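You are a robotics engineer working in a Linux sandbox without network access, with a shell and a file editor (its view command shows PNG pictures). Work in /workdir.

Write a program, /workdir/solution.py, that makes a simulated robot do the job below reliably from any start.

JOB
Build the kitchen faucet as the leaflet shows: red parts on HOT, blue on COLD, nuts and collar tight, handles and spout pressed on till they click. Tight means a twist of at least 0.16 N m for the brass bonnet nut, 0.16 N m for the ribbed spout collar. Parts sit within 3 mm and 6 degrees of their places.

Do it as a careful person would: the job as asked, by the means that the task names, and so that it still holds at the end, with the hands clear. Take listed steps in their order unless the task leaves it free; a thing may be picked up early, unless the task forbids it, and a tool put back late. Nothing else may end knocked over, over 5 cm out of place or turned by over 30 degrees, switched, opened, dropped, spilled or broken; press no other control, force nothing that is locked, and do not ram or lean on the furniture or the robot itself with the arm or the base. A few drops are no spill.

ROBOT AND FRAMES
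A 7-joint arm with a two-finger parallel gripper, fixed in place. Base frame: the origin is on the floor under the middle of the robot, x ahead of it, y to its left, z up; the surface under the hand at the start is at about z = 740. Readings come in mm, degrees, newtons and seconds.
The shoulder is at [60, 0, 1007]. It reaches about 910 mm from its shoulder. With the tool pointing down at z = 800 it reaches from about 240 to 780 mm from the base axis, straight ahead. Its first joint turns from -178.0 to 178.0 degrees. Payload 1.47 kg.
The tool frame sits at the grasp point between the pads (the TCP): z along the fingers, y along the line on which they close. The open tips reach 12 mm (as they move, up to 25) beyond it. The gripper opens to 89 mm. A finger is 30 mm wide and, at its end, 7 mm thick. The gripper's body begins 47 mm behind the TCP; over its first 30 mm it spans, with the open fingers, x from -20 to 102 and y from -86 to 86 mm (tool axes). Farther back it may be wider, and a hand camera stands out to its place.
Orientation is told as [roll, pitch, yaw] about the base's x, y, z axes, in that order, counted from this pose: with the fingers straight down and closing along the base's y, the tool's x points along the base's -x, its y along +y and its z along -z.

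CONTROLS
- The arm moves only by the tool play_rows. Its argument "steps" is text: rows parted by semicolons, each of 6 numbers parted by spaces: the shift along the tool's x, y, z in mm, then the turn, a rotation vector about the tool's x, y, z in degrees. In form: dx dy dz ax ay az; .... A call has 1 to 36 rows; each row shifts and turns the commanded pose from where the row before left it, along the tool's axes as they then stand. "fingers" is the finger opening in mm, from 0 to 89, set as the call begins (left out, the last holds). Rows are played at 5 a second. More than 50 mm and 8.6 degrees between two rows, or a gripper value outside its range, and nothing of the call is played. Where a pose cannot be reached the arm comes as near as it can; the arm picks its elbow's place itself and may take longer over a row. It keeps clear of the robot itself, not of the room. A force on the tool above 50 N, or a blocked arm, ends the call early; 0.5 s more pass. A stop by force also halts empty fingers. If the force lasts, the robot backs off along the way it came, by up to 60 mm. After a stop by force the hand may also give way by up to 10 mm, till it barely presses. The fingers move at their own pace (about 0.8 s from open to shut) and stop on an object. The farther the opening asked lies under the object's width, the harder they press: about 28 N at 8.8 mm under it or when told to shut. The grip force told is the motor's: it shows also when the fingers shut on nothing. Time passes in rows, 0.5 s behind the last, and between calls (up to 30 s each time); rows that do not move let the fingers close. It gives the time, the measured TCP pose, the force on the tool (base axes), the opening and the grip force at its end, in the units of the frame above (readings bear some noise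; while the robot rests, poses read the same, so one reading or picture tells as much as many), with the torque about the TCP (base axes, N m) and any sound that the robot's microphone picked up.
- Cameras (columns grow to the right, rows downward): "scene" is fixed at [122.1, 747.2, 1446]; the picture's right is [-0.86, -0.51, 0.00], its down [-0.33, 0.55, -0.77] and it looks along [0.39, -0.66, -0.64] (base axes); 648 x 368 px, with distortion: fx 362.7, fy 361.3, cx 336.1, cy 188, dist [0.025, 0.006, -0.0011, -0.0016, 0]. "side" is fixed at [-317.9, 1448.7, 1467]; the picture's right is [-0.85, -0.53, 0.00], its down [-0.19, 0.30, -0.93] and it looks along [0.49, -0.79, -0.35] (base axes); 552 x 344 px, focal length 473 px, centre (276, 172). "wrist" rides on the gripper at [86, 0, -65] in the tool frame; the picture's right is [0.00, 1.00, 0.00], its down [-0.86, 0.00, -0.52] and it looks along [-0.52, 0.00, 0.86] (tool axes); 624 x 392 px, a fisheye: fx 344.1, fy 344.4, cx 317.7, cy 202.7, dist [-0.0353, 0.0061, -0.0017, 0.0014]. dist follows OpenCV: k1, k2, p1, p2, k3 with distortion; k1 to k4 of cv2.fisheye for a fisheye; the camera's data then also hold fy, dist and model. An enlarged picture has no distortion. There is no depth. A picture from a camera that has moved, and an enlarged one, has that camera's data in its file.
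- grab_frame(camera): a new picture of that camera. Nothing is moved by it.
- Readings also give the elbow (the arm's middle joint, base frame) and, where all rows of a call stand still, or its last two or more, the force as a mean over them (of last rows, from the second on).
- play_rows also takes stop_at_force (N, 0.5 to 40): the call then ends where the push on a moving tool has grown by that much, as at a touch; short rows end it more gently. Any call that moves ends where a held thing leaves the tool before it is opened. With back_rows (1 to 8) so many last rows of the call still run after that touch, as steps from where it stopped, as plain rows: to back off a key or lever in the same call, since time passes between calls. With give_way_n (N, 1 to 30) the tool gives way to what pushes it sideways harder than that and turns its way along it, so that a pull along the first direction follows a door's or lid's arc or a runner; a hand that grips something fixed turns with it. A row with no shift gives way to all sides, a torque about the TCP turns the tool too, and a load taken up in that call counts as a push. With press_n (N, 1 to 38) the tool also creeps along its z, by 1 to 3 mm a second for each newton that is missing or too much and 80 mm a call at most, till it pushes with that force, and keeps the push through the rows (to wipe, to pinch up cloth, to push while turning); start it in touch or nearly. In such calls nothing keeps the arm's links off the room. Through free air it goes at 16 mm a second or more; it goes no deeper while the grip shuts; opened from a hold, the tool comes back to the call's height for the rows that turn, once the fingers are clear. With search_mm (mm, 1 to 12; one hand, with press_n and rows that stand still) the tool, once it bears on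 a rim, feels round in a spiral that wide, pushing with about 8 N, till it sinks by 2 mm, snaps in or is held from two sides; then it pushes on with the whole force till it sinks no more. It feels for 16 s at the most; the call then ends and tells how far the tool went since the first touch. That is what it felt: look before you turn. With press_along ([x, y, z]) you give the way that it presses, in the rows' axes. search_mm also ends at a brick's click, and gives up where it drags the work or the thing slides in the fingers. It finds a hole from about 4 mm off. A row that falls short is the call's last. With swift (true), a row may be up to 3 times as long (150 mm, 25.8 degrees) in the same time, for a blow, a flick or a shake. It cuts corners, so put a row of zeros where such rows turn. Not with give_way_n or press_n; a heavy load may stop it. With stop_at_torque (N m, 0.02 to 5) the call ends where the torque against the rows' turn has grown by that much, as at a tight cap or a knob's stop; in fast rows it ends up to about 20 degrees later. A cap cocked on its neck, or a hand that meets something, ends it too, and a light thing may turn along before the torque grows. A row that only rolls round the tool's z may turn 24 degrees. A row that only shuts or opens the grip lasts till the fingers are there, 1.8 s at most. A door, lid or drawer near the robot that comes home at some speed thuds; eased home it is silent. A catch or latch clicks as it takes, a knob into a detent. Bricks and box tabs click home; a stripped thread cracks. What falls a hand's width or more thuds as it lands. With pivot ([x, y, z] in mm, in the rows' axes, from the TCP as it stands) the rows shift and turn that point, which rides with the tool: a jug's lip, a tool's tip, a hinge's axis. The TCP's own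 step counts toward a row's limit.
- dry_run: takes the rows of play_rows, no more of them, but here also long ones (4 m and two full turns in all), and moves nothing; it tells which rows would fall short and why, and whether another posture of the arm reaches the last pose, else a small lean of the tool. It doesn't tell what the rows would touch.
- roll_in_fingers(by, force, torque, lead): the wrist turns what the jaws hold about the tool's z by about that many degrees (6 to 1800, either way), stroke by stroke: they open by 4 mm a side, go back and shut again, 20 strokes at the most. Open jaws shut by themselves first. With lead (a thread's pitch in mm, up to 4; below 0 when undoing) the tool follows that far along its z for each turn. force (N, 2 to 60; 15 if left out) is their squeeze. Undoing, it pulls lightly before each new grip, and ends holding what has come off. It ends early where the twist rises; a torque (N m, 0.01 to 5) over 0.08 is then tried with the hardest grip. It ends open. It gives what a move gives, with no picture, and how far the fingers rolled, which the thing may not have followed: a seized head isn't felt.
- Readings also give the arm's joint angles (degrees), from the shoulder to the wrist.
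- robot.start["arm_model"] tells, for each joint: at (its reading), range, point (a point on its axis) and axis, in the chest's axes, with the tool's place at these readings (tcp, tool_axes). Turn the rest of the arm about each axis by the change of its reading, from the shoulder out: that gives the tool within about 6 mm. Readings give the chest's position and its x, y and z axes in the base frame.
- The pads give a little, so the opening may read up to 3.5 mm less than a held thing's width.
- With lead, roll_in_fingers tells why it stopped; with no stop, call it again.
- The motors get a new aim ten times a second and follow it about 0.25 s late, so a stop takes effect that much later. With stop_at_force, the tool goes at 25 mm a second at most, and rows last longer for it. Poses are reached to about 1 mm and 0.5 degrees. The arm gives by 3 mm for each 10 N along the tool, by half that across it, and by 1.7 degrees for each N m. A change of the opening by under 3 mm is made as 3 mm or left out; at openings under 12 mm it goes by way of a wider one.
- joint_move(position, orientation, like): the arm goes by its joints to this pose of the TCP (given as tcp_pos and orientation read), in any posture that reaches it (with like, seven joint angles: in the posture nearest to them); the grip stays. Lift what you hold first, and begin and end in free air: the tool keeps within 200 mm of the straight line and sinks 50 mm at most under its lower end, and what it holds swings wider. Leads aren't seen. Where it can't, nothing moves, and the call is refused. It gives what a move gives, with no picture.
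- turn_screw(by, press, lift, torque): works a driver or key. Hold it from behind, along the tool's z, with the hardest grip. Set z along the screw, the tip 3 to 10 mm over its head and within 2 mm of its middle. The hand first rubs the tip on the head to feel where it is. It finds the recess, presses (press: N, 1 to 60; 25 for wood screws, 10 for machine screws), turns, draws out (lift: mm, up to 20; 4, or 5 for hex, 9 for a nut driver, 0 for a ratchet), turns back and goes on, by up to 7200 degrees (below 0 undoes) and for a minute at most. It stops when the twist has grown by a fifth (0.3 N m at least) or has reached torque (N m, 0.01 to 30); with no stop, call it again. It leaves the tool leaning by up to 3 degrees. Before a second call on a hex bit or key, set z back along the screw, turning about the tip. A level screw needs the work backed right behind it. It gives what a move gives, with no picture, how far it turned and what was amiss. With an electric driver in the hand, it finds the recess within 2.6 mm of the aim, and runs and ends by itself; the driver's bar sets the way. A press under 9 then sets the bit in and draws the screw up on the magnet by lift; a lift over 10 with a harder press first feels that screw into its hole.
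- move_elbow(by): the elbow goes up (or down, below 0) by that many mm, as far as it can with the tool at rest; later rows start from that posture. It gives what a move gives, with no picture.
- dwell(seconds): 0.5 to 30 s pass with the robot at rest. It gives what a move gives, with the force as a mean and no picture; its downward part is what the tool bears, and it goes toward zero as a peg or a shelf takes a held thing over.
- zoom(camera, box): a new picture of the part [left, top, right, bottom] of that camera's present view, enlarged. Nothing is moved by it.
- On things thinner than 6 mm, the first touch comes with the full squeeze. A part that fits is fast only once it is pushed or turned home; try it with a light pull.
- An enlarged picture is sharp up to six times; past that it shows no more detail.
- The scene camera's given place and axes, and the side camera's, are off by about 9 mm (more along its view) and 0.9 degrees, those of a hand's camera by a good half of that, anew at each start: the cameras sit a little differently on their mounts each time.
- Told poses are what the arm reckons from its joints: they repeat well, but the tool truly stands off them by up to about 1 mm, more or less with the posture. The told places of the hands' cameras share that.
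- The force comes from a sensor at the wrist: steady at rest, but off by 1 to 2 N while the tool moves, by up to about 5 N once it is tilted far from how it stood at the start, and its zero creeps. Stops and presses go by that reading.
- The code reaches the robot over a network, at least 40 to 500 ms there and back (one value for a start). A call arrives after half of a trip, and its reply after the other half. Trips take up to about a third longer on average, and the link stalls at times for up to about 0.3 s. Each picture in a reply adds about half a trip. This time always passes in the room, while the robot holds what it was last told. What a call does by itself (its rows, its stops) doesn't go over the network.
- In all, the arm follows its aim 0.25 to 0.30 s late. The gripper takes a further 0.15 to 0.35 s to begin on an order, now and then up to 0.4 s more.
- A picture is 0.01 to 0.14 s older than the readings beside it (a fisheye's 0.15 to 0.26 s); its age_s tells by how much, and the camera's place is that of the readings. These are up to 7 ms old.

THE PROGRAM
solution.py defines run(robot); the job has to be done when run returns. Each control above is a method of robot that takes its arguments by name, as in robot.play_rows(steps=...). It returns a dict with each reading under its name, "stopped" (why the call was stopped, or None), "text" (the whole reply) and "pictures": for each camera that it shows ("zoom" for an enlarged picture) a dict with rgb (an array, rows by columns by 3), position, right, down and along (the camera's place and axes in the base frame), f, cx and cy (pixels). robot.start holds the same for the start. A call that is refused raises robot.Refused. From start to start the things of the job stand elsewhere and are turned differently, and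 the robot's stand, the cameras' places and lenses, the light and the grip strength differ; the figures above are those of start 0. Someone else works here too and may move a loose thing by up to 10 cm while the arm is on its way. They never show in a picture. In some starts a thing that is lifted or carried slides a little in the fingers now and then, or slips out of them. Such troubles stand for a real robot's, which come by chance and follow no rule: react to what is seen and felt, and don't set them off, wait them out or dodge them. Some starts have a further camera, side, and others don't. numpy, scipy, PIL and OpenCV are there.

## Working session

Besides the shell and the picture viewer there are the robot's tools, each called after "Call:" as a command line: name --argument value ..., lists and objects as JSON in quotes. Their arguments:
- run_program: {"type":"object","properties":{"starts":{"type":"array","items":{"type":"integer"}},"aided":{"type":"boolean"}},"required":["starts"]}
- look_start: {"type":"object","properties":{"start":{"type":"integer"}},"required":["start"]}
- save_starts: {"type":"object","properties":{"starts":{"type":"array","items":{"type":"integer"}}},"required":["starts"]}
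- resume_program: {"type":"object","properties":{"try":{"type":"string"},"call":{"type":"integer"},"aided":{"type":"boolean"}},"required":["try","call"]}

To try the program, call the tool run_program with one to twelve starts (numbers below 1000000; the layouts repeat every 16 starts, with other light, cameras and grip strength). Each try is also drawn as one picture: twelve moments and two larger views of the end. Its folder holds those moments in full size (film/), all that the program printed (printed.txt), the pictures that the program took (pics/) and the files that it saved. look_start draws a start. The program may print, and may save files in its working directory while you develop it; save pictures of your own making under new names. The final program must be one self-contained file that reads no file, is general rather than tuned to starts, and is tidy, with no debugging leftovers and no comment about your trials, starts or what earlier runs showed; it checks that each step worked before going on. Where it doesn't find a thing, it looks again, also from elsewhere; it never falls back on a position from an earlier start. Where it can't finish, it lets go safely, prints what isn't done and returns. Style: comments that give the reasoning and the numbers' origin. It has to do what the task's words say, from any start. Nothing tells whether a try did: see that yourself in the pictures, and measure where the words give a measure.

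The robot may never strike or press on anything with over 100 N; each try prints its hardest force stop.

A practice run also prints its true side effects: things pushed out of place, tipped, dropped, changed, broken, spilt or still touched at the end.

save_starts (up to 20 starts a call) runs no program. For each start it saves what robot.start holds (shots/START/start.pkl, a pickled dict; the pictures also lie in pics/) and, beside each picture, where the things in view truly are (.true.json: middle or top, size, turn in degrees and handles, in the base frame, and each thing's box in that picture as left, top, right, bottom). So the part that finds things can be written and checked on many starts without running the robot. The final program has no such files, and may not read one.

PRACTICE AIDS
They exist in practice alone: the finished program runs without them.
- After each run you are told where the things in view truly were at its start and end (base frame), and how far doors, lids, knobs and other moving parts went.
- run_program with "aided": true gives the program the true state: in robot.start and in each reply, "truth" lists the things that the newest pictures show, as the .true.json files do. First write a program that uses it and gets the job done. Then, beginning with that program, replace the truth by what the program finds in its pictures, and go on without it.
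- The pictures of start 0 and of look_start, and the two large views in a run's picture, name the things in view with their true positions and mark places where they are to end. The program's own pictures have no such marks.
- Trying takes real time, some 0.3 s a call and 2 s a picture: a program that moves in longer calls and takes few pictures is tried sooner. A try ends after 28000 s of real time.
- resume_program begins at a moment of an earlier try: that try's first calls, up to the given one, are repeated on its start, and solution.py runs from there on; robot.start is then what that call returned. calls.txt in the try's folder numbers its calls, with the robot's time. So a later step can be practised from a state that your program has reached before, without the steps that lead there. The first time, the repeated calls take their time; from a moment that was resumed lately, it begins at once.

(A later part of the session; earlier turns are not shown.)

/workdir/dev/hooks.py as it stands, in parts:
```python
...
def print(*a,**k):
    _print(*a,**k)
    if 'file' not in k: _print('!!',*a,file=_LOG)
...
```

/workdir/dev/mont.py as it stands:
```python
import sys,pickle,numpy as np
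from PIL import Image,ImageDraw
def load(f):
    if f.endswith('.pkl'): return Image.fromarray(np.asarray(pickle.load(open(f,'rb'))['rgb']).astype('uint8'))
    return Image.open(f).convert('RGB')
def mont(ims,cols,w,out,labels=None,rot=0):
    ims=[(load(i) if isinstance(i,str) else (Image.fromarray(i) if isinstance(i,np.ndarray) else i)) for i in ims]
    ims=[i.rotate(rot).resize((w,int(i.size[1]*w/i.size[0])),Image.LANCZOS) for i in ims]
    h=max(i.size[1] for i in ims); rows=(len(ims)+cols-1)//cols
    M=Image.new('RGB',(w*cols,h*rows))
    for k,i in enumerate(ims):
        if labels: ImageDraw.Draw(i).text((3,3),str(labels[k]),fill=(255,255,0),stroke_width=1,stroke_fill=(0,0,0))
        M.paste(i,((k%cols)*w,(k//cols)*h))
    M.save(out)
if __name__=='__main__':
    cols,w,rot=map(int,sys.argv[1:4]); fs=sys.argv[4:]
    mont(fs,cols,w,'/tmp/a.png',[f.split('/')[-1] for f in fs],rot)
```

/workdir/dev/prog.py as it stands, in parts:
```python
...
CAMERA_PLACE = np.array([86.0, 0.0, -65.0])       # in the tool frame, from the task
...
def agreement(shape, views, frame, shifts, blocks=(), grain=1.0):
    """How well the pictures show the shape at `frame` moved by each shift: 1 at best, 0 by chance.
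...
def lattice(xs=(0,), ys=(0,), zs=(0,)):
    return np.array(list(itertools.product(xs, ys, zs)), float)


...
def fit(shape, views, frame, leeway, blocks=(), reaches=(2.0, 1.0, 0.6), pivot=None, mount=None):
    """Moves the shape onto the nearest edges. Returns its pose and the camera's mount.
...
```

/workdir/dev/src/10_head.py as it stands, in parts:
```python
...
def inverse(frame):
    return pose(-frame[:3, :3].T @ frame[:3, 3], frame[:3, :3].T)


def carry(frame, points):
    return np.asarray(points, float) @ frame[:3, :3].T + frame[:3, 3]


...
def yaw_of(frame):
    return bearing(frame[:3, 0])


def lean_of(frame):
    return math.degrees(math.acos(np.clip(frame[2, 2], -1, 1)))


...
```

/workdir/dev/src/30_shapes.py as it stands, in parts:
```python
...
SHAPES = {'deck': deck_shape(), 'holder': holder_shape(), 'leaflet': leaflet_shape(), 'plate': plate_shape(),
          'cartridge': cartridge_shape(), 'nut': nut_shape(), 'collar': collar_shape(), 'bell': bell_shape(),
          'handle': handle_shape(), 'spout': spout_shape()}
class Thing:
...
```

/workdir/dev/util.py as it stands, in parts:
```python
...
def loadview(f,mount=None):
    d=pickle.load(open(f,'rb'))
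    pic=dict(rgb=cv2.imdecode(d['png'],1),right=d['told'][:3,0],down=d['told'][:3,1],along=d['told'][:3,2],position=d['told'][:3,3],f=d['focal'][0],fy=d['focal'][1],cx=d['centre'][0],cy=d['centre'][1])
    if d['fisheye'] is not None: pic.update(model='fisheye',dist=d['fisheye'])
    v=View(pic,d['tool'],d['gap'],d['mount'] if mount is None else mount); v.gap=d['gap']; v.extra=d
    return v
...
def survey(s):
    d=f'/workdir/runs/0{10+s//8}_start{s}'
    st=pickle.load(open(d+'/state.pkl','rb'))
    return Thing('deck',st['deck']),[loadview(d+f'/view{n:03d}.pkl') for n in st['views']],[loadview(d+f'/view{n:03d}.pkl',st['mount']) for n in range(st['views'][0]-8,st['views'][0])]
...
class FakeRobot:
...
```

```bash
    # drawn out first, with a corner of the shut fingertips hooked into its middle hole.

    def choose_hook(self, plate, shift, without=()):
        """The hook with the most room all along the drag, or None; and that room."""
        arm, solids, best = self.arm, self.solids([plate, *without]), (1.5, None)
        for heading, pitch in itertools.product(spread(45, 15), (30, 40, 50)):
            hook = hook_for(yaw_of(self.deck.frame) - yaw_of(plate.frame) + heading, pitch)
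            frames = [shifted(plate.frame @ hook.hold, share * shift) for share in np.linspace(0, 1, 5)]
            frames += [shifted(frames[-1], 40 * UP)]
            if arm.room(frames, 0, solids).min() > best[0]:
                room = min(8, arm.clearance(frames, 0, solids).min(), self.way_out(plate, hook, solids) + 2)
                room -= 0.02 * (abs(heading) + pitch - 30) + 0.1 * max(map(arm.strain, frames))
                best = max(best, (room, hook), key=lambda item: item[0])
        return best[1]

    def plan_drag(self, plate, seats):
        """The shift that frees the plate and disturbs the fewest parts, and those parts."""
        start, others = plate.frame, [thing for thing in self.loose() if thing is not plate]
        fixed, plans = self.solids([plate] + others), []
        outline_now = carry(start, plate.shape.skin) + 3 * UP
        for x, y in itertools.product(range(-10, -131, -10), spread(80, 20)):
            shift = self.deck.frame[:3, :3] @ (x, y, 0)
            if carry(inverse(self.deck.frame), start[:3, 3] + shift)[0] < BENCH_FRONT + 45:
                continue
            swept = np.vstack([outline_now + share * shift for share in np.linspace(0, 1, 8)[1:]])

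            def in_the_way(solids):
                return solids.distance(swept).min() < min(6, solids.distance(outline_now).min() - 0.5)

            if not in_the_way(fixed):
                hit = [thing for thing in others if in_the_way(Solids(thing.blocks))]
                plans.append((length(shift) + 200 * len(hit), shift, hit))
        try:
            for spare in (0, 1, 2):     # so many more of the nearest parts may have to make room for the hand
                for _, shift, hit in sorted(plans, key=lambda plan: plan[0]):
                    # The plate lags behind the hook by the play in its hole.
                    plate.frame = shifted(start, shift - 12 * unit(shift))
                    rest = sorted((thing for thing in others if thing not in hit), key=lambda thing: length(thing.middle - plate.middle))
                    hit = hit + rest[:spare]
                    if self.choose_grip(plate, seats, hit):
                        plate.frame = start
                        if self.choose_hook(plate, shift, hit):
                            return shift, hit
        finally:
            plate.frame = start
        raise Trouble('the plate cannot be drawn out')

    def draw_out(self, plate, seats):
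        arm = self.arm
        shift, in_the_way = self.plan_drag(plate, seats)
        trace('drag', shift, [str(t) for t in in_the_way])
        self.reserved = [b for share in (0, 0.5, 1) for b in placed(shifted(plate.frame, share * shift), plate.shape.blocks)]
        for thing in in_the_way:
            self.move_aside(thing)
        self.reserved, planned_from = [], plate.frame
        hook = self.approach(plate, lambda: self.choose_hook(plate, shift))
        if in_the_way and self.plan_drag(plate, seats)[1] or apart(planned_from, plate.frame)[0] > 5:
            return                      # things stand otherwise by now; it is planned anew
        self.reach_in(plate, hook)
        before = arm.pose
        arm.straight(shifted(before, shift), step=5, stop_at_force=10)
        went = (arm.pose - before)[:3, 3] * (1, 1, 0)
        arm.straight(shifted(arm.pose, -2 * unit(went)))
        plate.frame = shifted(plate.frame, went - min(6, length(went)) * unit(went))
        arm.straight(shifted(arm.pose, 20 * unit(UP - arm.pose[:3, 2])))
        arm.withdraw(SAFE_HEIGHT)
        views, blocks = [arm.look()], self.blocks([plate])
        frame, _ = search(plate.shape, views, turned(plate.frame, spread(20, 1)), lattice(spread(8, 2), spread(8, 2)), blocks, 2)
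        frame = match(plate, frame, views, blocks)
        trace('dragged', round(merit(plate, frame, views, blocks), 2), (frame - plate.frame)[:3, 3], apart(frame, plate.frame))
        if merit(plate, frame, views, blocks) > 0.8:
            plate.frame = frame
        else:
            self.lose(plate)
            self.seek()
E
python3 - <<'E'
def sub(f,a,b,n=1):
    s=open(f).read(); assert a in s,(f,a); open(f,'w').write(s.replace(a,b,n))
f='/workdir/dev/src/70_grips.py'
sub(f,"        self.way = self.reach = None        # the way out to free air, and its length\n","""        self.way = self.reach = None        # the way out to free air, and its length
        self.skew = 0.0                     # by which the shutting pads will turn the thing
""")
sub(f,'''    def skewed(headings):
        return [heading + skew for heading in headings for skew in (-12, 12)]
''','''    def skewed(cost, width, point, headings, *rest, **named):
        grips = []
        for skew in (-12, 12):
            for grip in family(cost, width, point, np.add(headings, skew), *rest, **named):
                grip.skew = skew
                grips.append(grip)
        return grips
''')
sub(f,"family(10, 34, (0, 0, 1.5), skewed(flats), spread(10, 5), spares=(12,)))","skewed(10, 34, (0, 0, 1.5), flats, spread(10, 5), spares=(12,)))")
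sub(f,"""                + family(20, 58, (0, 0, 17), [0, 90, 180, 270] + skewed(range(0, 360, 90)), spread(5, 5)))""",
"""                + family(20, 58, (0, 0, 17), range(0, 360, 90), spread(5, 5))
                + family(20, 58, (0, 0, 17), np.add.outer(range(0, 360, 90), (-12, 12)).ravel(), spread(5, 5)))""")
open(f,'a').write('''

def hook_for(heading, pitch):
    """The shut fingers, leaning, with their low corner 7 mm deep in the plate's middle hole.

    At that depth the corner is about 16 by 14 mm across, in a hole of 29 mm.
    """
    hook, axes = Grip(0, 0, (0, 0, 0), heading, pitch, spare=0), tool_axes(heading, pitch)
    middle = 7 / math.tan(math.radians(2 * pitch))      # of that section, from the corner
    hook.hold = pose(5 * UP - middle * turn('z', heading)[:, 0] - axes @ (-15, 0, tip_reach(0)), axes)
    return hook
''')
E
cat > dev/src/90_job.py <<'E'


# ---------------------------------------------------------------- the job

# Heights of a part's foot over the deck, in mm, found by touch:
#   clear: above all that is already on its pipe      entry: its close fit begins
#   rest: it stays there when pushed on with `force`   home: finished
# yaws: how it may be turned against the deck.
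Fitting = collections.namedtuple('Fitting', 'clear entry rest home force yaws')
ANY_YAW = range(0, 360, 30)
FITTINGS = {'plate': Fitting(36, 36, 0, 0, 3, (90, 270)),
            'cartridge': Fitting(34, 34, 8, 8, 30, ANY_YAW),
            'nut': Fitting(70, 44, 33.7, 25, 6, ANY_YAW),
            'collar': Fitting(36, 36, 17, 12.5, 6, ANY_YAW),
            'bell': Fitting(70, 42, 12, 12, 6, ANY_YAW),
            'handle': Fitting(70, 70, 52, 52, 15, range(0, 360, 90)),
            'spout': Fitting(43, 43, 5, 5, 25, (180,))}

# Where a part is tried next if it does not go in: x and y in mm, yaw in degrees.
TRIES = [(0, 0, 0)] + [(*(radius * turn('z', angle)[:2, 0]), 0.3 * (-1) ** index)
                       for radius, first in ((0.9, 0), (1.8, 45), (2.7, 0))
                       for index, angle in enumerate(first + np.array((0, 180, 90, 270)))]

TIGHT = 0.25        # N m; half as much again as the 0.16 asked, and the pads still hold it on the collar


class Job(Hand):
    def __init__(self, robot):
        super().__init__(robot)
        # In the leaflet's order, each with the side that it goes on: 1 is HOT, -1 is COLD.
        self.steps = [(Thing(kind, colour=colour), side) for kind, colour, side in (
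            ('plate', None, 0), ('cartridge', 'red', 1), ('cartridge', 'blue', -1),
            ('nut', None, 1), ('nut', None, -1), ('collar', None, 0), ('bell', None, 1), ('bell', None, -1),
            ('handle', 'red', 1), ('handle', 'blue', -1), ('spout', None, 0))]
        self.done = []
        self.axis_shifts = collections.defaultdict(lambda: np.zeros(3))     # felt while screwing, by pipe

    def build(self):
        self.find_deck()
        self.survey([part for part, _ in self.steps])
        self.calibrate_closely()
        trace_ck(self, 'survey')
        self.assemble()

    def assemble(self):
        for part, side in self.steps:
            if part not in self.done:
                part.post = side * self.hot_side * VALVE_SPACING
                self.fit_part(part)
                self.done.append(part)
                trace_ck(self, 'step%d' % len(self.done))

    def fit_part(self, part):
        for attempt in range(8):
            try:
                if self.arm.load and (self.arm.load[0] is not part or attempt % 2 == 0):
                    self.set_down()
                if any(thing.frame is None for thing in self.things):
                    self.seek()
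                if not part.mounted:
                    self.mount(part)
                self.finish(part)
                return
            except Trouble as trouble:
                print(f'{part}: {trouble}')
                trace_fail(self)
                last = trouble
        raise last

    def seat(self, part, height, yaw=0.0):
        return shifted(self.deck.frame @ upright(0, part.post, height, yaw), self.axis_shifts[part.post])

    def height(self, frame):
        return frame[2, 3] - self.deck.frame[2, 3]

    def mount(self, part):
        """Brings the part onto its pipe, as far as the grip that carries it can push it."""
        arm, fitting = self.arm, FITTINGS[part.kind]
        seats = [self.seat(part, fitting.rest, yaw) for yaw in fitting.yaws]
        if not arm.load:
            self.make_room(part, seats)
            self.take(part, seats)
        seat = self.bring_over(seats, fitting.clear + 5 - fitting.rest)
        for count, (x, y, yaw) in enumerate(TRIES):
            if count % 2:
                self.measure_load()
            self.hold_at(seat @ upright(x, y, fitting.entry + 2.5 - fitting.rest, yaw))
            line, hold = arm.pose, arm.load[1]
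            floor = line[2, 3] - self.height(line @ hold) + fitting.rest - 5
            trace_line(self, part)
            foot = self.height(arm.push(line, min(fitting.force, 8), floor) @ hold)
            trace('foot', part, count, round(foot, 1))
            if foot < (fitting.entry - 2.5 if fitting.force > 8 else fitting.rest + 4.5):
                break
            arm.straight(line)
        else:
            arm.straight(shifted(line, (fitting.clear + 20 - fitting.entry) * UP))
            raise Trouble('it does not go on')
        if fitting.force > 8:
            foot = self.height(arm.push(line, fitting.force, floor) @ hold)
            trace('pushed', part, round(foot, 1))
        part.mounted = True
        self.let_go(shifted(seat, max(0, foot - fitting.rest) * UP * (fitting.force > 8)))

    def inspect(self, part):
        """Fits the part on its pipe in a close picture, and returns how high it stands."""
        fitting, shape = FITTINGS[part.kind], part.shape
        view, blocks = self.look_at(part, part.frame, 10), self.blocks([part])
        yaws = spread(30, 5) if shape.period in (60, 90) else (0,)
        heights = np.arange(fitting.home - 3, fitting.entry + 3, 0.7) - self.height(part.frame)
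        frame, _ = search(shape, [view], turned(part.frame, yaws), lattice(spread(1, 1), spread(1, 1), heights), blocks)
        frame, _ = fit(shape, [view], frame, (0.5, 0.5, 3, 1, 1, 5 if shape.period else 0), blocks, (1.5, 0.8, 0.5))
        trace('inspect', part, view.number, round(merit(part, frame, [view], blocks), 2), (inverse(self.seat(part, 0)) @ frame)[:3, 3], round(yaw_of(inverse(self.deck.frame) @ frame), 1), round(lean_of(frame), 1))
        part.frame = frame
        return self.height(frame)

    def finish(self, part):
        self.inspect(part)
        if part.kind in ('nut', 'collar'):
            self.screw(part)
            self.inspect(part)
        elif part.kind == 'handle':
            self.press(part)
            self.inspect(part)

    def upright_poses(self, part, tips, gap, headings):
        """The hand upright over the part's pipe, with its tips at that height; and its room in each pose."""
        place = self.seat(part, tips + tip_reach(gap))[:3, 3]
        frames = [pose(place, tool_axes(heading)) for heading in headings]
        rooms = self.arm.clearance(frames, gap, self.solids([part]))
        wound = np.abs([self.arm.polar(frame)[3] for frame in frames])
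        return frames, np.where(wound < 160, np.minimum(rooms, 10) - 0.01 * wound, -np.inf)

    def press(self, part):
        """Presses on the part's top with the shut fingertips."""
        arm, fitting = self.arm, FITTINGS[part.kind]
        frames, rooms = self.upright_poses(part, self.height(part.frame) + part.shape.height + 5, 0, range(0, 360, 15))
        line = frames[int(np.argmax(rooms))]
        arm.travel(shifted(line, 20 * UP), 0)
        arm.straight(line, stop_at_force=LIGHT_TOUCH)
        arm.settle(line)
        trace_line(self, part)
        lowest = arm.push(line, 42, line[2, 3] - 30)
        trace('pressed', part, round(self.height(lowest) - tip_reach(0) - part.shape.height, 1), arm.clicks)
        part.frame = shifted(part.frame, (self.height(lowest) - tip_reach(0) - part.shape.height - self.height(part.frame)) * UP)
        arm.withdraw(50)
        arm.fingers(50)

    def screw(self, part):
        """Turns a nut or the collar down in strokes, until it stands the twist right from a stroke's start."""
        arm = self.arm
        width, tips = (34, 28) if part.kind == 'nut' else (38, 24)
        opening = width + 12            # clears the nut's corners, 39 across
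        # The nut's flats come round every 60 degrees, so strokes begin there and are 120 or 60 long.
        headings = yaw_of(part.frame) + np.arange(0, 360, 10)
        frames, rooms = self.upright_poses(part, tips, opening, headings)
        room, stroke, first = max((min(rooms[first - k] for k in range(stroke // 10 + 1)) + stroke / 20, stroke, first)
                                  for stroke in (60, 120) for first in range(0, 36, 6 if part.kind == 'nut' else 1))
        if room - stroke / 20 < 0:
            raise Trouble('there is no room to turn it')
        start, axis = frames[first], frames[first][:3, 3].copy()
        arm.travel(shifted(start, 60 * UP), opening)
        if arm.straight(start, stop_at_force=LIGHT_TOUCH):
            arm.withdraw(SAFE_HEIGHT)
            raise Trouble('the hand met something on its way down')
        turned_by, snug = 0.0, False
        while turned_by < 2200:         # both threads are a good three turns long
            arm.settle(start, within=0.6)
            tare, tare_twist = arm.force, arm.reading['moment'][2]
            arm.fingers(width - SQUEEZE)
            before, pulls = arm.pose, [arm.force - tare]
            row = 4 if snug else 20     # fast rows overshoot the stop
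            arm.call('play_rows', steps='; '.join([f'0 0 0 0 0 {row}'] * (stroke // row)), press_n=4, stop_at_torque=TIGHT)
            went, twist = wrap(yaw_of(before) - yaw_of(arm.pose)), arm.reading['moment'][2] - tare_twist
            stopped = bool(arm.reading['stopped']) or twist > 0.8 * TIGHT
            trace('stroke', round(went), round(twist, 2), arm.gap, pulls[0], arm.force - tare, (arm.pose - start)[:3, 3], stopped and arm.reading['text'].split('\n')[-1][:70])
            # The part's pull on the fingers tells where its axis truly is.
            pull = 0.06 * (pulls[0] + arm.force - tare) + 0.25 * (before + arm.pose - 2 * start)[:3, 3]
            arm.fingers(opening)
            turned_by += went
            if stopped and snug and went < 25:
                break
            if stopped and part.kind == 'nut':      # the flats now stand otherwise
                start = pose(start[:3, 3], turn('z', -wrap(went, 60)) @ start[:3, :3])
            elif not stopped:
                start = shifted(start, np.clip(pull, -0.7, 0.7) * (1, 1, 0))
            snug = stopped
            arm.play([frame @ upright(0, 0, 0, -k * went / 6) for frame in [pose(start[:3, 3], arm.pose[:3, :3])] for k in range(1, 7)])
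        trace('screwed', part, round(turned_by), start[:3, 3] - axis)
        self.axis_shifts[part.post] += 0.7 * (start[:3, 3] - axis)
        arm.withdraw(SAFE_HEIGHT)
        if turned_by >= 2200:
            raise Trouble('it does not get tight')

    def stand_clear(self):
        """Lets go of what is held, and takes the hand up and away from the work."""
        arm = self.arm
        if arm.load:
            self.set_down()
        arm.travel(arm.from_polar([400, arm.polar(arm.pose)[1], 1130, 0, 0, 0])[0], 89)


def run(robot):
    job = make_job(robot)
    try:
        job.build()
    except (Trouble, robot.Refused) as trouble:
        print(f'stopped: {trouble}')
    try:
        job.stand_clear()
    except (Trouble, robot.Refused) as trouble:
        print(f'could not stand clear: {trouble}')
    left = [str(part) for part, _ in job.steps if part not in job.done]
    print('not done: ' + ', '.join(left) if left else 'the faucet is built')
E
cat > dev/hooks.py <<'E'

# ---- dev hooks
import pickle as _pk, time as _tm
_N=[0]
_look=Arm.look
def _look2(self,*a,**k):
    v=_look(self,*a,**k); _N[0]+=1
    d={k:getattr(v,k) for k in ('told','focal','centre','fisheye','tool')}
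    d.update(gap=self.gap,mount=self.mount.copy(),png=cv2.imencode('.png',v.rgb)[1],load=self.load and (self.load[0].kind,self.load[0].colour,self.load[1]),
             things=[(t.kind,t.colour,t.frame,t.mounted) for t in _JOB[0].things])
    _pk.dump(d,open('view%03d.pkl'%_N[0],'wb')); v.number=_N[0]
    return v
Arm.look=_look2
_call=Arm.call
_STD=('clock','tcp_pos','orientation','ft_force','moment','finger_gap','finger_force','joint angles','elbow','chest position','chest axes',"joints allow a turn about the tool's z of",'stops so far','mean force')
def _extra(r): return [l[:200] for l in r['text'].split('\n') if l.split(':')[0] not in _STD and 'as much as was asked' not in l and 'amount asked' not in l]
def _call2(self,control,**k):
    try: _call(self,control,**k)
    finally:
        if _extra(self.reading) and control not in ('move_elbow','joint_move'): show(self,control)
Arm.call=_call2
_LOG=open('log.txt','w',buffering=1)
def trace(*a): print(*a,file=_LOG)
_print=print
def print(*a,**k):
    _print(*a,**k)
    if 'file' not in k: _print('!!',*a,file=_LOG)
def show(arm,tag=''):
    r=arm.reading
    trace('  ##',tag,r['clock'],r['tcp_pos'],r['orientation'],'F',r['ft_force'],'M',r['moment'],'gap',r['finger_gap'],_extra(r) or '')
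np.set_printoptions(precision=2,suppress=True,linewidth=200)
class Counting:
    def __init__(s,robot,n=0): s._r=robot; s.n=n; s.start=robot.start; s.Refused=robot.Refused
    def __getattr__(s,k):
        f=getattr(s._r,k)
        def g(**a):
            r=f(**a); s.n+=1; return r
        return g
_JOB=[None]; _REF=[np.zeros(3)]; _T0=_tm.time()
def make_job(robot):
    _JOB[0]=Job(Counting(robot)); return _JOB[0]
def trace_line(b,part):
    a=b.arm; _REF[0]=carry(inverse(b.deck.frame),(a.pose@a.load[1])[:3,3] if a.load else a.pose[:3,3]-(tip_reach(0)+part.shape.height)*UP)-carry(inverse(b.deck.frame),a.pose[:3,3])-(0,part.post,0)
def trace_push(a,line,load):
    D=_JOB[0].deck.frame
    trace('      p',np.round(carry(inverse(D),a.pose[:3,3])+_REF[0],1),np.round(D[:3,:3].T@load,1),round(apart(a.pose,line)[1],1))
def trace_hold(thing,view,frame,was,pads,found,m):
    move=inverse(pads)@frame@inverse(was)@pads
    trace('  in hand',thing,view.number,round(m,2),np.array([f[0] for f in found]),move[:3,3],Rotation.from_matrix(move[:3,:3]).as_rotvec(degrees=True))
def trace_fail(b):
    import traceback; trace(traceback.format_exc()[-700:]); show(b.arm,'at failure')
def trace_ck(b,name):
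    a=b.arm; r,o=a.robot,a.obstacles; a.robot=a.obstacles=None; sh=b.axis_shifts; b.axis_shifts=dict(sh); rd=a.reading; a.reading=None
    class P(_pk.Pickler):
        def persistent_id(s,x): return ('shape',[k for k,v in SHAPES.items() if v is x][0]) if isinstance(x,Shape) else ('cls',x.__name__) if x in (Job,Arm,Thing,Kinematics) else None
    P.persistent_id=lambda s,x:(('shape',[k for k,v in SHAPES.items() if v is x][0]) if isinstance(x,Shape) else ('cls',x.__name__) if isinstance(x,type) and x.__name__ in ('Job','Arm','Thing','Kinematics') else None)
    P(open('ck_%s.pkl'%name,'wb')).dump((b,r.n,_N[0]))
    a.robot,a.obstacles,b.axis_shifts,a.reading=r,o,sh,rd
    trace('CK',name,'call',r.n,'t',rd['clock'],'real',round(_tm.time()-_T0))
def restore(robot,path):
    class U(_pk.Unpickler):
        def persistent_load(s,p): return SHAPES[p[1]] if p[0]=='shape' else globals()[p[1]]
    b,n,_N[0]=U(open(path,'rb')).load(); a=b.arm; a.robot=Counting(robot,n); a.obstacles=b.solids
    a.reading=robot.start if 'tcp_pos' in robot.start else a.robot.dwell(seconds=.5)
    sh=collections.defaultdict(lambda:np.zeros(3)); sh.update(b.axis_shifts); b.axis_shifts=sh; _JOB[0]=b
    return b
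E
cat > dev/build.sh <<'E'
#!/bin/bash
# build.sh: development build with logging; build.sh final: without
cd /workdir; cat dev/src/*.py > dev/prog.py
if [ "$1" = final ]; then grep -vE '^\s*trace(_[a-z]+)?\(' dev/prog.py | sed 's/make_job(robot)/Job(robot)/' > solution.py
else cat dev/prog.py dev/hooks.py "$@" > solution.py; fi
python3 -m py_compile solution.py
E
cat > /tmp/g2.py <<'E'
import sys; sys.path.insert(0,'/workdir/dev')
from util import *
import prog
for n in ('trace','trace_push','trace_hold'): setattr(prog,n,lambda *a:None)
for s in map(int,sys.argv[1:]):
    b=bench(s,Job); t0=time.time(); out=[]
    plate=[t for t in b.things if t.kind=='plate'][0]; plate.post=0
    seats=[b.seat(plate,0,y) for y in (90,270)]
    g=b.choose_grip(plate,seats)
    if g: print(s,'direct',g.pitch); continue
    try:
        sh,hit=b.plan_drag(plate,seats); h=b.choose_hook(plate,sh,hit)
        print(s,carry(inverse(b.deck.frame),plate.frame[:3,3]),round(yaw_of(inverse(b.deck.frame)@plate.frame)),b.deck.frame[:3,:3].T@sh,[str(t) for t in hit],h.pitch,round(time.time()-t0,1))
    except Trouble as e: print(s,e,round(time.time()-t0,1))
E
dev/build.sh; cd /tmp; python3 g2.py 0 1 2 3 4 5 6 7 8 9 10 11 12 13 14 15
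```

```text
0 [-95.98  58.04 -80.  ] 98 [-60.  40.   0.] [] 30 4.6
1 direct 0
2 direct 0
3 [-134.74  -24.29  -80.  ] 98 [-20.  -0.   0.] [] 30 1.7
4 direct -10
5 direct 0
6 direct 20
7 [-90.25  -7.57 -80.  ] 89 [-70.   0.   0.] [] 30 4.4
8 [-128.11   99.7   -80.  ] 89 [-30.  20.   0.] [] 30 2.1
9 [-112.33    7.16  -80.  ] 100 [-40.  -0.   0.] [] 30 2.6
10 [-119.84   55.81  -80.  ] 111 [-20.   0.   0.] [] 30 2.2
11 [-114.33   26.94  -80.  ] 89 [-50.  -0.   0.] [] 30 2.7
12 [-112.12  -37.59  -80.  ] 94 [-50.  -0.   0.] [] 30 3.5
13 [-120.2   -18.86  -80.  ] 64 [-20.  -0.   0.] [] 30 3.3
14 [-91.8  -55.59 -80.  ] 88 [-70.   0.   0.] ['blue cartridge', 'nut'] 30 3.9
15 [-91.74  -3.32 -80.  ] 95 [-60.  80.   0.] [] 30 3.8
```

Call:
run_program --starts '[1]' --aided true

```text
start 1: the program ran to its end; ended at 599 s after 427 calls; force stops 0; side effects: none; picture: runs/025_start1/film.png
truly, at the start (base frame, mm): chrome deck plate middle [307.0, 155.0, 746.0], turned -95.0 degrees; red valve cartridge middle [563.0, 53.0, 771.0], turned -147.0 degrees; chrome bell cover middle [347.0, 407.0, 758.0], turned -123.0 degrees; blue valve cartridge middle [353.0, -57.0, 771.0], turned -41.0 degrees; chrome bell cover middle [579.0, 471.0, 758.0], turned -77.0 degrees; brass bonnet nut middle [273.0, 456.0, 747.0], turned 19.0 degrees; brass bonnet nut middle [584.0, 334.0, 747.0], turned 41.0 degrees; red cross handle middle [357.0, -187.0, 756.0], turned -145.0 degrees; blue cross handle middle [452.0, -189.0, 756.0], turned 180.0 degrees; ribbed spout collar middle [511.0, 405.0, 755.0], turned -100.0 degrees; gooseneck spout middle [510.0, -172.0, 847.0], turned 0.0 degrees; steel panel cover middle [385.0, 617.0, 764.0], turned -90.0 degrees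; green ground bar middle [520.0, 590.0, 755.0], turned -90.0 degrees
truly, at the end (base frame, mm): chrome deck plate middle [480.0, 109.0, 826.0], turned -90.0 degrees; red valve cartridge middle [481.0, 211.0, 859.0], turned -107.0 degrees; chrome bell cover middle [347.0, 407.0, 758.0], turned -123.0 degrees; blue valve cartridge middle [480.0, 9.0, 859.0], turned -40.0 degrees; chrome bell cover middle [579.0, 471.0, 758.0], turned -77.0 degrees; brass bonnet nut middle [480.0, 8.0, 856.0], turned -150.0 degrees; brass bonnet nut middle [480.0, 211.0, 852.0], turned 61.0 degrees; red cross handle middle [357.0, -187.0, 756.0], turned -145.0 degrees; blue cross handle middle [452.0, -189.0, 756.0], turned 180.0 degrees; ribbed spout collar middle [511.0, 405.0, 755.0], turned -100.0 degrees; gooseneck spout middle [510.0, -172.0, 847.0], turned 0.0 degrees; faucet leaflet middle [737.0, 53.0, 873.0], turned -83.0 degrees
stopped: row 1 steps farther than a row can; nothing moved
not done: nut, collar, bell, bell, red handle, blue handle, spout
```

```bash
cd /workdir; cut -c1-190 runs/025_start1/log.txt | grep -v '^      p' | head -90
```

```text
close calibration 9 [-0.35 -0.23 -0.05] [-0.21 -0.69  0.17 -0.2   0.04 -0.07] [-1.32 -2.06  5.88 -0.68  0.43 -0.84] [0.85]
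CK survey call 75 t 138.2 real 197
grip plate 5.4 (0, 56, 70, np.float64(0.0))
grip plate 5.4 (0, 56, 70, np.float64(0.0))
close plate 24 1.72 [-0.56  1.11  0.  ] 0.1
  in hand plate 25 1.62 [0.79 0.71] [-0.03 -0.04  0.6 ] [-0.13 -0.09 -0.11]
  in hand plate 26 1.63 [0.78 0.71] [0.07 0.44 0.18] [-0.97 -0.09 -0.08]
foot plate 0 -0.3
inspect plate 27 1.67 [-0.21 -0.43 -0.12] 90.0 0.6
CK step1 call 120 t 198.3 real 317
grip red cartridge 10.3 (0, 16, 30, np.float64(10.0))
grip red cartridge 10.3 (0, 16, 30, np.float64(10.0))
close red cartridge 28 2.82 [-0.52 -1.76  0.  ] 0.0
  in hand red cartridge 29 3.57 [0.84 0.27] [ 0.34  0.09 -0.01] [-0.18 -0.1  20.59]
  in hand red cartridge 30 2.94 [0.74 0.67] [-0.36  1.08  0.09] [ 0.06  0.03 20.95]
  in hand red cartridge 31 2.89 [0.8  0.72] [-0.26  1.07  0.15] [-0.02  0.07 15.59]
  in hand red cartridge 32 3.08 [0.78 0.71] [-0.73  0.72 -0.26] [-0.07 -0.04 17.73]
  in hand red cartridge 33 2.92 [0.74 0.68] [-0.92  0.8  -0.18] [-0.05 -0.02 24.53]
foot red cartridge 0 29.4
pushed red cartridge 4.8
inspect red cartridge 34 2.18 [ 0.38 -0.38  6.93] -60.0 0.2
CK step2 call 187 t 276.2 real 473
grip blue cartridge 0.4 (0, 16, 30, np.float64(0.0))
grip blue cartridge 0.4 (0, 16, 30, np.float64(0.0))
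close blue cartridge 36 3.23 [-0.92 -1.29  0.  ] 0.0
  in hand blue cartridge 37 2.14 [0.51 0.47] [ 1.85 -0.37 -1.56] [-0.03 -1.68 -0.82]
  in hand blue cartridge 38 1.87 [0.51 0.3 ] [-0.3  -0.11 -0.26] [ 0.2  -0.53 -0.3 ]
foot blue cartridge 0 31.4
pushed blue cartridge 6.9
inspect blue cartridge 39 2.71 [0.11 0.68 7.2 ] 0.0 1.9
CK step3 call 250 t 349.7 real 603
grip nut 0.8 (0, 34, 48, np.float64(0.0))
grip nut 0.8 (0, 34, 48, np.float64(0.0))
close nut 41 2.12 [ 0.09 -0.98  0.  ] 0.0
  in hand nut 42 1.36 [0.86 0.78] [-0.45 -1.    0.71] [ 0.12 -0.78  0.24]
  in hand nut 43 1.47 [0.86 0.78] [-0.01  0.21  0.42] [ 0.09 -0.35 -0.24]
foot nut 0 32.8
inspect nut 44 1.51 [-0.03  0.02 29.19] 30.6 0.2
stroke 120 0.01 33.9 [-2.1  0.   0.2] [-2.1 -3.3  3.4] [ 0.47 -1.96 -0.94] False
stroke 120 0.05 33.9 [0.9 0.3 0.2] [-2.5 -3.3  6.3] [ 0.91 -1.36 -1.04] False
stroke 120 0.01 33.9 [-0.1 -0.2  0. ] [-0.8 -3.8  4. ] [ 0.75 -0.95 -0.24] False
stroke 120 0.02 33.9 [-1.8 -0.1  0.4] [-5.2 -1.4  4.4] [-0.17 -0.24 -0.24] False
stroke 120 0.03 33.9 [0.9 0.3 0.1] [-0.9 -3.5  5.5] [ 0.66 -0.28 -0.44] False
stroke 120 0.02 33.9 [0.7 0.5 0.3] [-0.9 -0.7  3.6] [-0.32  0.28 -0.54] False
stroke 120 0.02 33.9 [0.9 0.1 0.1] [-2.4  1.1  3.5] [-0.57  0.6  -0.04] False
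stroke 120 0.04 33.9 [1.1 0.1 0.1] [-0.7 -0.9  4.2] [ 0.05  0.25 -0.34] False
stroke 119 -0.27 33.9 [0.  0.1 0.2] [0.2 0.6 0.4] [ 0.1  -0.08 -0.14] stopped in row 6: the torque grew by the amount asked; the commanded p
stroke 1 0.13 33.9 [1.6 0.  0. ] [0.6 0.1 0.5] [ 0.3   0.32 -0.04] stopped in row 2: the torque grew by the amount asked; the commanded p
screwed nut 1082 [-0.44 -1.69  0.  ]
inspect nut 45 1.63 [ 0.35  1.   24.63] 30.7 0.1
CK step4 call 355 t 507.5 real 915
grip nut 0.6 (0, 34, 48, np.float64(0.0))
grip nut 0.6 (0, 34, 48, np.float64(0.0))
close nut 47 1.57 [-0.16 -0.79  0.  ] 0.7
  in hand nut 48 1.41 [0.79 0.72] [-1.23 -0.56  0.78] [ 0.42 -1.03 -0.02]
  in hand nut 49 1.67 [0.96 0.87] [-1.29 -0.68  0.2 ] [ 0.2  -0.18 -0.03]
foot nut 0 38.9
  in hand nut 50 1.53 [0.94 0.85] [ 0.35 -0.31 -0.4 ] [0.05 0.13 0.12]
foot nut 1 39.5
foot nut 2 28.5
inspect nut 51 1.86 [-0.    0.14 29.32] -0.1 0.2
stroke 120 0.02 33.9 [ 2.2 -1.5  0. ] [-0.5 -4.7  3.7] [ 0.06 -2.66 -1.24] False
!! stopped: row 1 steps farther than a row can; nothing moved
!! not done: nut, collar, bell, bell, red handle, blue handle, spout
```

```bash
cd /workdir/dev; cat >> util.py <<'E'
for _n in ('trace','trace_push','trace_hold'): setattr(prog,_n,lambda *a:None)
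def loadck(path):
    class U(pickle.Unpickler):
        def persistent_load(s,p): return SHAPES[p[1]] if p[0]=='shape' else getattr(prog,p[1])
    return U(open(path,'rb')).load()[0]
def things_of(v): 
    out=[]
    for k,c,f,m in v.extra['things']:
        t=Thing(k,f,c); t.mounted=m; out.append(t)
    return out
E
python3 - <<'E'
from util import *
d='/workdir/runs/025_start1/'
b=loadck(d+'ck_survey.pkl'); D=b.deck.frame; m=b.arm.mount; print(D[:3,3],yaw_of(D))
for n in list(range(2,9))+list(range(15,24)):
    v=loadview(d+'view%03d.pkl'%n,m)
    f,_=fit(SHAPES['deck'],[v],D,(3,3,0,0,0,0),(),(2,1,.6,.4))
    g,_=fit(SHAPES['deck'],[v],D,(3,3,3,0,0,0),(),(2,1,.6,.4))
    c=inverse(v.tool)@v.told
    print(n,round(yaw_of(v.tool)),round(180-lean_of(v.tool)),(f-D)[:3,3],(g-D)[:3,3],round(agreement(SHAPES['deck'],[v],f,lattice(),(),.4)[0],2),c[:3,3],v.tool[:3,3])
E
```

```text
[480.39 110.86 820.99] -0.0825136660813444
2 15 30 [0.08 0.33 0.  ] [ 0.08  0.34 -0.2 ] 0.92 [ 87.58  -1.09 -64.87] [ 431.6  101.9 1047.7]
3 16 0 [-0.11  0.35  0.  ] [-0.16  0.35 -0.21] 0.93 [ 87.18  -0.99 -65.5 ] [ 457.4  109.8 1064.5]
4 75 45 [ 0.22 -0.3   0.  ] [ 0.23 -0.28 -0.12] 0.95 [ 87.99   0.02 -64.3 ] [ 436.4   13.9 1069.2]
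5 136 15 [ 0.6  -0.17  0.  ] [ 0.61 -0.15 -0.25] 0.95 [ 87.24   1.33 -65.38] [ 503.2   69.5 1051.7]
6 16 30 [-0.16 -0.14  0.  ] [-0.16 -0.14 -0.32] 0.95 [ 87.14  -1.34 -65.05] [ 427.8  102.4 1086.1]
7 -45 15 [0.08 0.49 0.  ] [ 0.09  0.5  -0.44] 0.93 [ 85.99  -1.24 -65.66] [ 417.6  153.  1051. ]
8 -104 0 [0.57 0.73 0.  ] [ 0.57  0.73 -0.01] 0.93 [ 84.54   0.21 -65.81] [ 461.9  112.8 1059.1]
15 -93 0 [0.  0.2 0. ] [0.01 0.19 0.01] 0.65 [ 84.76  -0.51 -65.8 ] [480.5 212.4 901.9]
16 27 0 [-0.36 -0.12  0.  ] [-0.21 -0.06  0.18] 0.6 [ 87.1   -1.28 -65.75] [481.2 212.2 892.2]
17 146 0 [ 0.03 -0.12  0.  ] [ 0.   -0.1   0.07] 0.74 [ 86.61   1.04 -65.5 ] [481.  212.8 901.1]
18 105 0 [0.02 0.2  0.  ] [-0.    0.32  0.22] 0.45 [ 87.57   0.37 -65.7 ] [481.2 111.2 946.8]
19 15 30 [ 0.14 -0.06  0.  ] [0.32 0.01 0.92] 0.39 [ 87.52  -1.26 -65.2 ] [461.2 105.7 892.1]
20 15 25 [ 0.09 -0.    0.  ] [-0.48 -0.18 -0.31] 0.38 [ 86.62  -1.44 -65.66] [501.4 116.1 901.7]
21 121 0 [-0.08  0.03  0.  ] [-0.05 -0.09 -0.21] 0.71 [ 87.3    0.66 -65.35] [480.5   9.8 901. ]
22 2 0 [ 0.07 -0.01  0.  ] [-0.18 -0.01 -0.27] 0.6 [ 86.68  -1.48 -65.8 ] [479.9   9.4 891.5]
23 -119 0 [-0.03  0.06  0.  ] [-0.01  0.16 -0.17] 0.68 [ 85.03   0.69 -65.3 ] [480.3   9.2 901.3]
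```

```bash
cd /workdir/dev; python3 - <<'E'
from util import *
for s in (0,1,5,9,14):
    deck,views,cal=survey(s)
    print('start',s)
    for v in views[:6]:
        c=inverse(v.tool)@v.told
        print('  ',round(yaw_of(v.tool)),v.tool[:3,3],v.eye*0+v.told[:3,3]-carry(v.tool,CAMERA_PLACE),np.round(Rotation.from_matrix(c[:3,:3]).as_euler('xyz',degrees=True),2))
r=FakeRobot(1).start; p=r['pictures']['wrist']; print({k:v for k,v in p.items() if k!='rgb'},r['tcp_pos'],r['orientation'])
E
```

```text
start 0
   50 [ 351.7  346.3 1047.1] [-1.14  0.47  0.73] [-31.1    0.05  89.99]
   19 [ 334.    91.9 1046.4] [-0.69  0.32  0.87] [-31.14  -0.01  90.02]
   -27 [ 336.9 -142.6 1046.5] [-1.08 -0.08  0.54] [-31.05   0.03  90.02]
   -20 [ 604.  -200.9 1046.7] [-1.19  0.31  0.67] [-31.05  -0.    90.  ]
   10 [ 602.1   99.5 1047. ] [-1.15  0.2   0.84] [-31.05   0.02  90.03]
   34 [ 611.2  377.  1047.9] [-0.85  0.66  0.86] [-31.13   0.04  89.95]
start 1
   54 [ 308.2  344.9 1046.4] [0.37 1.82 0.57] [-31.08   0.03  89.98]
   22 [ 286.7   89.8 1045.3] [0.8  1.37 0.64] [-31.15  -0.08  89.95]
   -31 [ 289.2 -138.4 1046.9] [0.77 0.97 0.83] [-31.14  -0.04  90.04]
   -22 [ 556.4 -197.2 1046.2] [0.62 1.01 0.69] [-31.17   0.    90.03]
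   12 [ 552.3   99.5 1046. ] [0.77 1.7  0.73] [-31.07  -0.04  89.98]
   37 [ 565.4  375.9 1046.9] [0.51 1.68 0.76] [-31.08  -0.03  89.99]
start 5
   84 [ 100.8  391.5 1045.2] [0.2  1.69 0.96] [-31.11   0.04  89.99]
   46 [ 263.7  208.  1045.2] [0.22 1.91 0.66] [-31.15   0.09  90.01]
   7 [ 442.5   43.2 1046.8] [0.56 1.65 0.73] [-31.1    0.05  90.07]
   17 [ 673.2  187.8 1045.3] [0.36 1.62 0.7 ] [-31.08   0.04  90.03]
   46 [ 454.   398.1 1045.9] [0.7  1.74 0.83] [-31.09   0.    89.98]
   71 [ 266.6  597.4 1047.2] [0.3  2.01 0.66] [-31.08   0.11  90.03]
start 9
   89 [  68.7  494.6 1046.6] [ 0.11  1.02 -2.23] [-31.09  -0.06  89.92]
   60 [ 239.   305.8 1045.6] [-0.31  1.31 -2.44] [-31.17  -0.01  89.97]
   21 [ 411.3  136.9 1048.1] [-0.41  1.2  -2.19] [-31.18  -0.08  89.93]
   27 [ 640.3  288.3 1045.3] [ 0.08  1.17 -2.43] [-31.21  -0.03  89.95]
   54 [ 424.5  499.4 1047.1] [ 0.03  1.56 -2.33] [-31.14  -0.02  89.94]
   76 [ 231.5  702.  1045. ] [-0.09  1.11 -2.33] [-31.18  -0.06  89.91]
start 14
   77 [ 162.6  461.  1046.4] [-1.47  1.41  0.91] [-31.14   0.02  89.98]
   46 [ 333.1  277.7 1046.9] [-1.11  1.22  0.79] [-31.13  -0.02  89.97]
   14 [ 515.   108.2 1046.5] [-0.86  1.    0.87] [-31.15  -0.06  90.  ]
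   20 [ 767.4  264.1 1083.9] [-0.91  1.3   0.74] [-31.15  -0.09  89.95]
   46 [ 522.9  468.7 1046.1] [-1.04  1.13  0.8 ] [-31.11  -0.01  89.9 ]
   68 [ 330.4  668.5 1045. ] [-1.16  1.17  0.74] [-31.14  -0.02  89.94]
{'position': array([ 279.5,  390.8, 1171.5]), 'right': array([0., 1., 0.]), 'down': array([ 0.86, -0.  ,  0.52]), 'along': array([ 0.52, -0.  , -0.86]), 'f': 344.1, 'cx': 317.7, 'cy': 202.7, 'fy': 344.4, 'dist': array([-0.04,  0.01, -0.  ,  0.  ]), 'model': 'fisheye', 'age_s': 0.213} [365.7, 389.2, 1105.8] [0.1, 0.0, -0.2]
```

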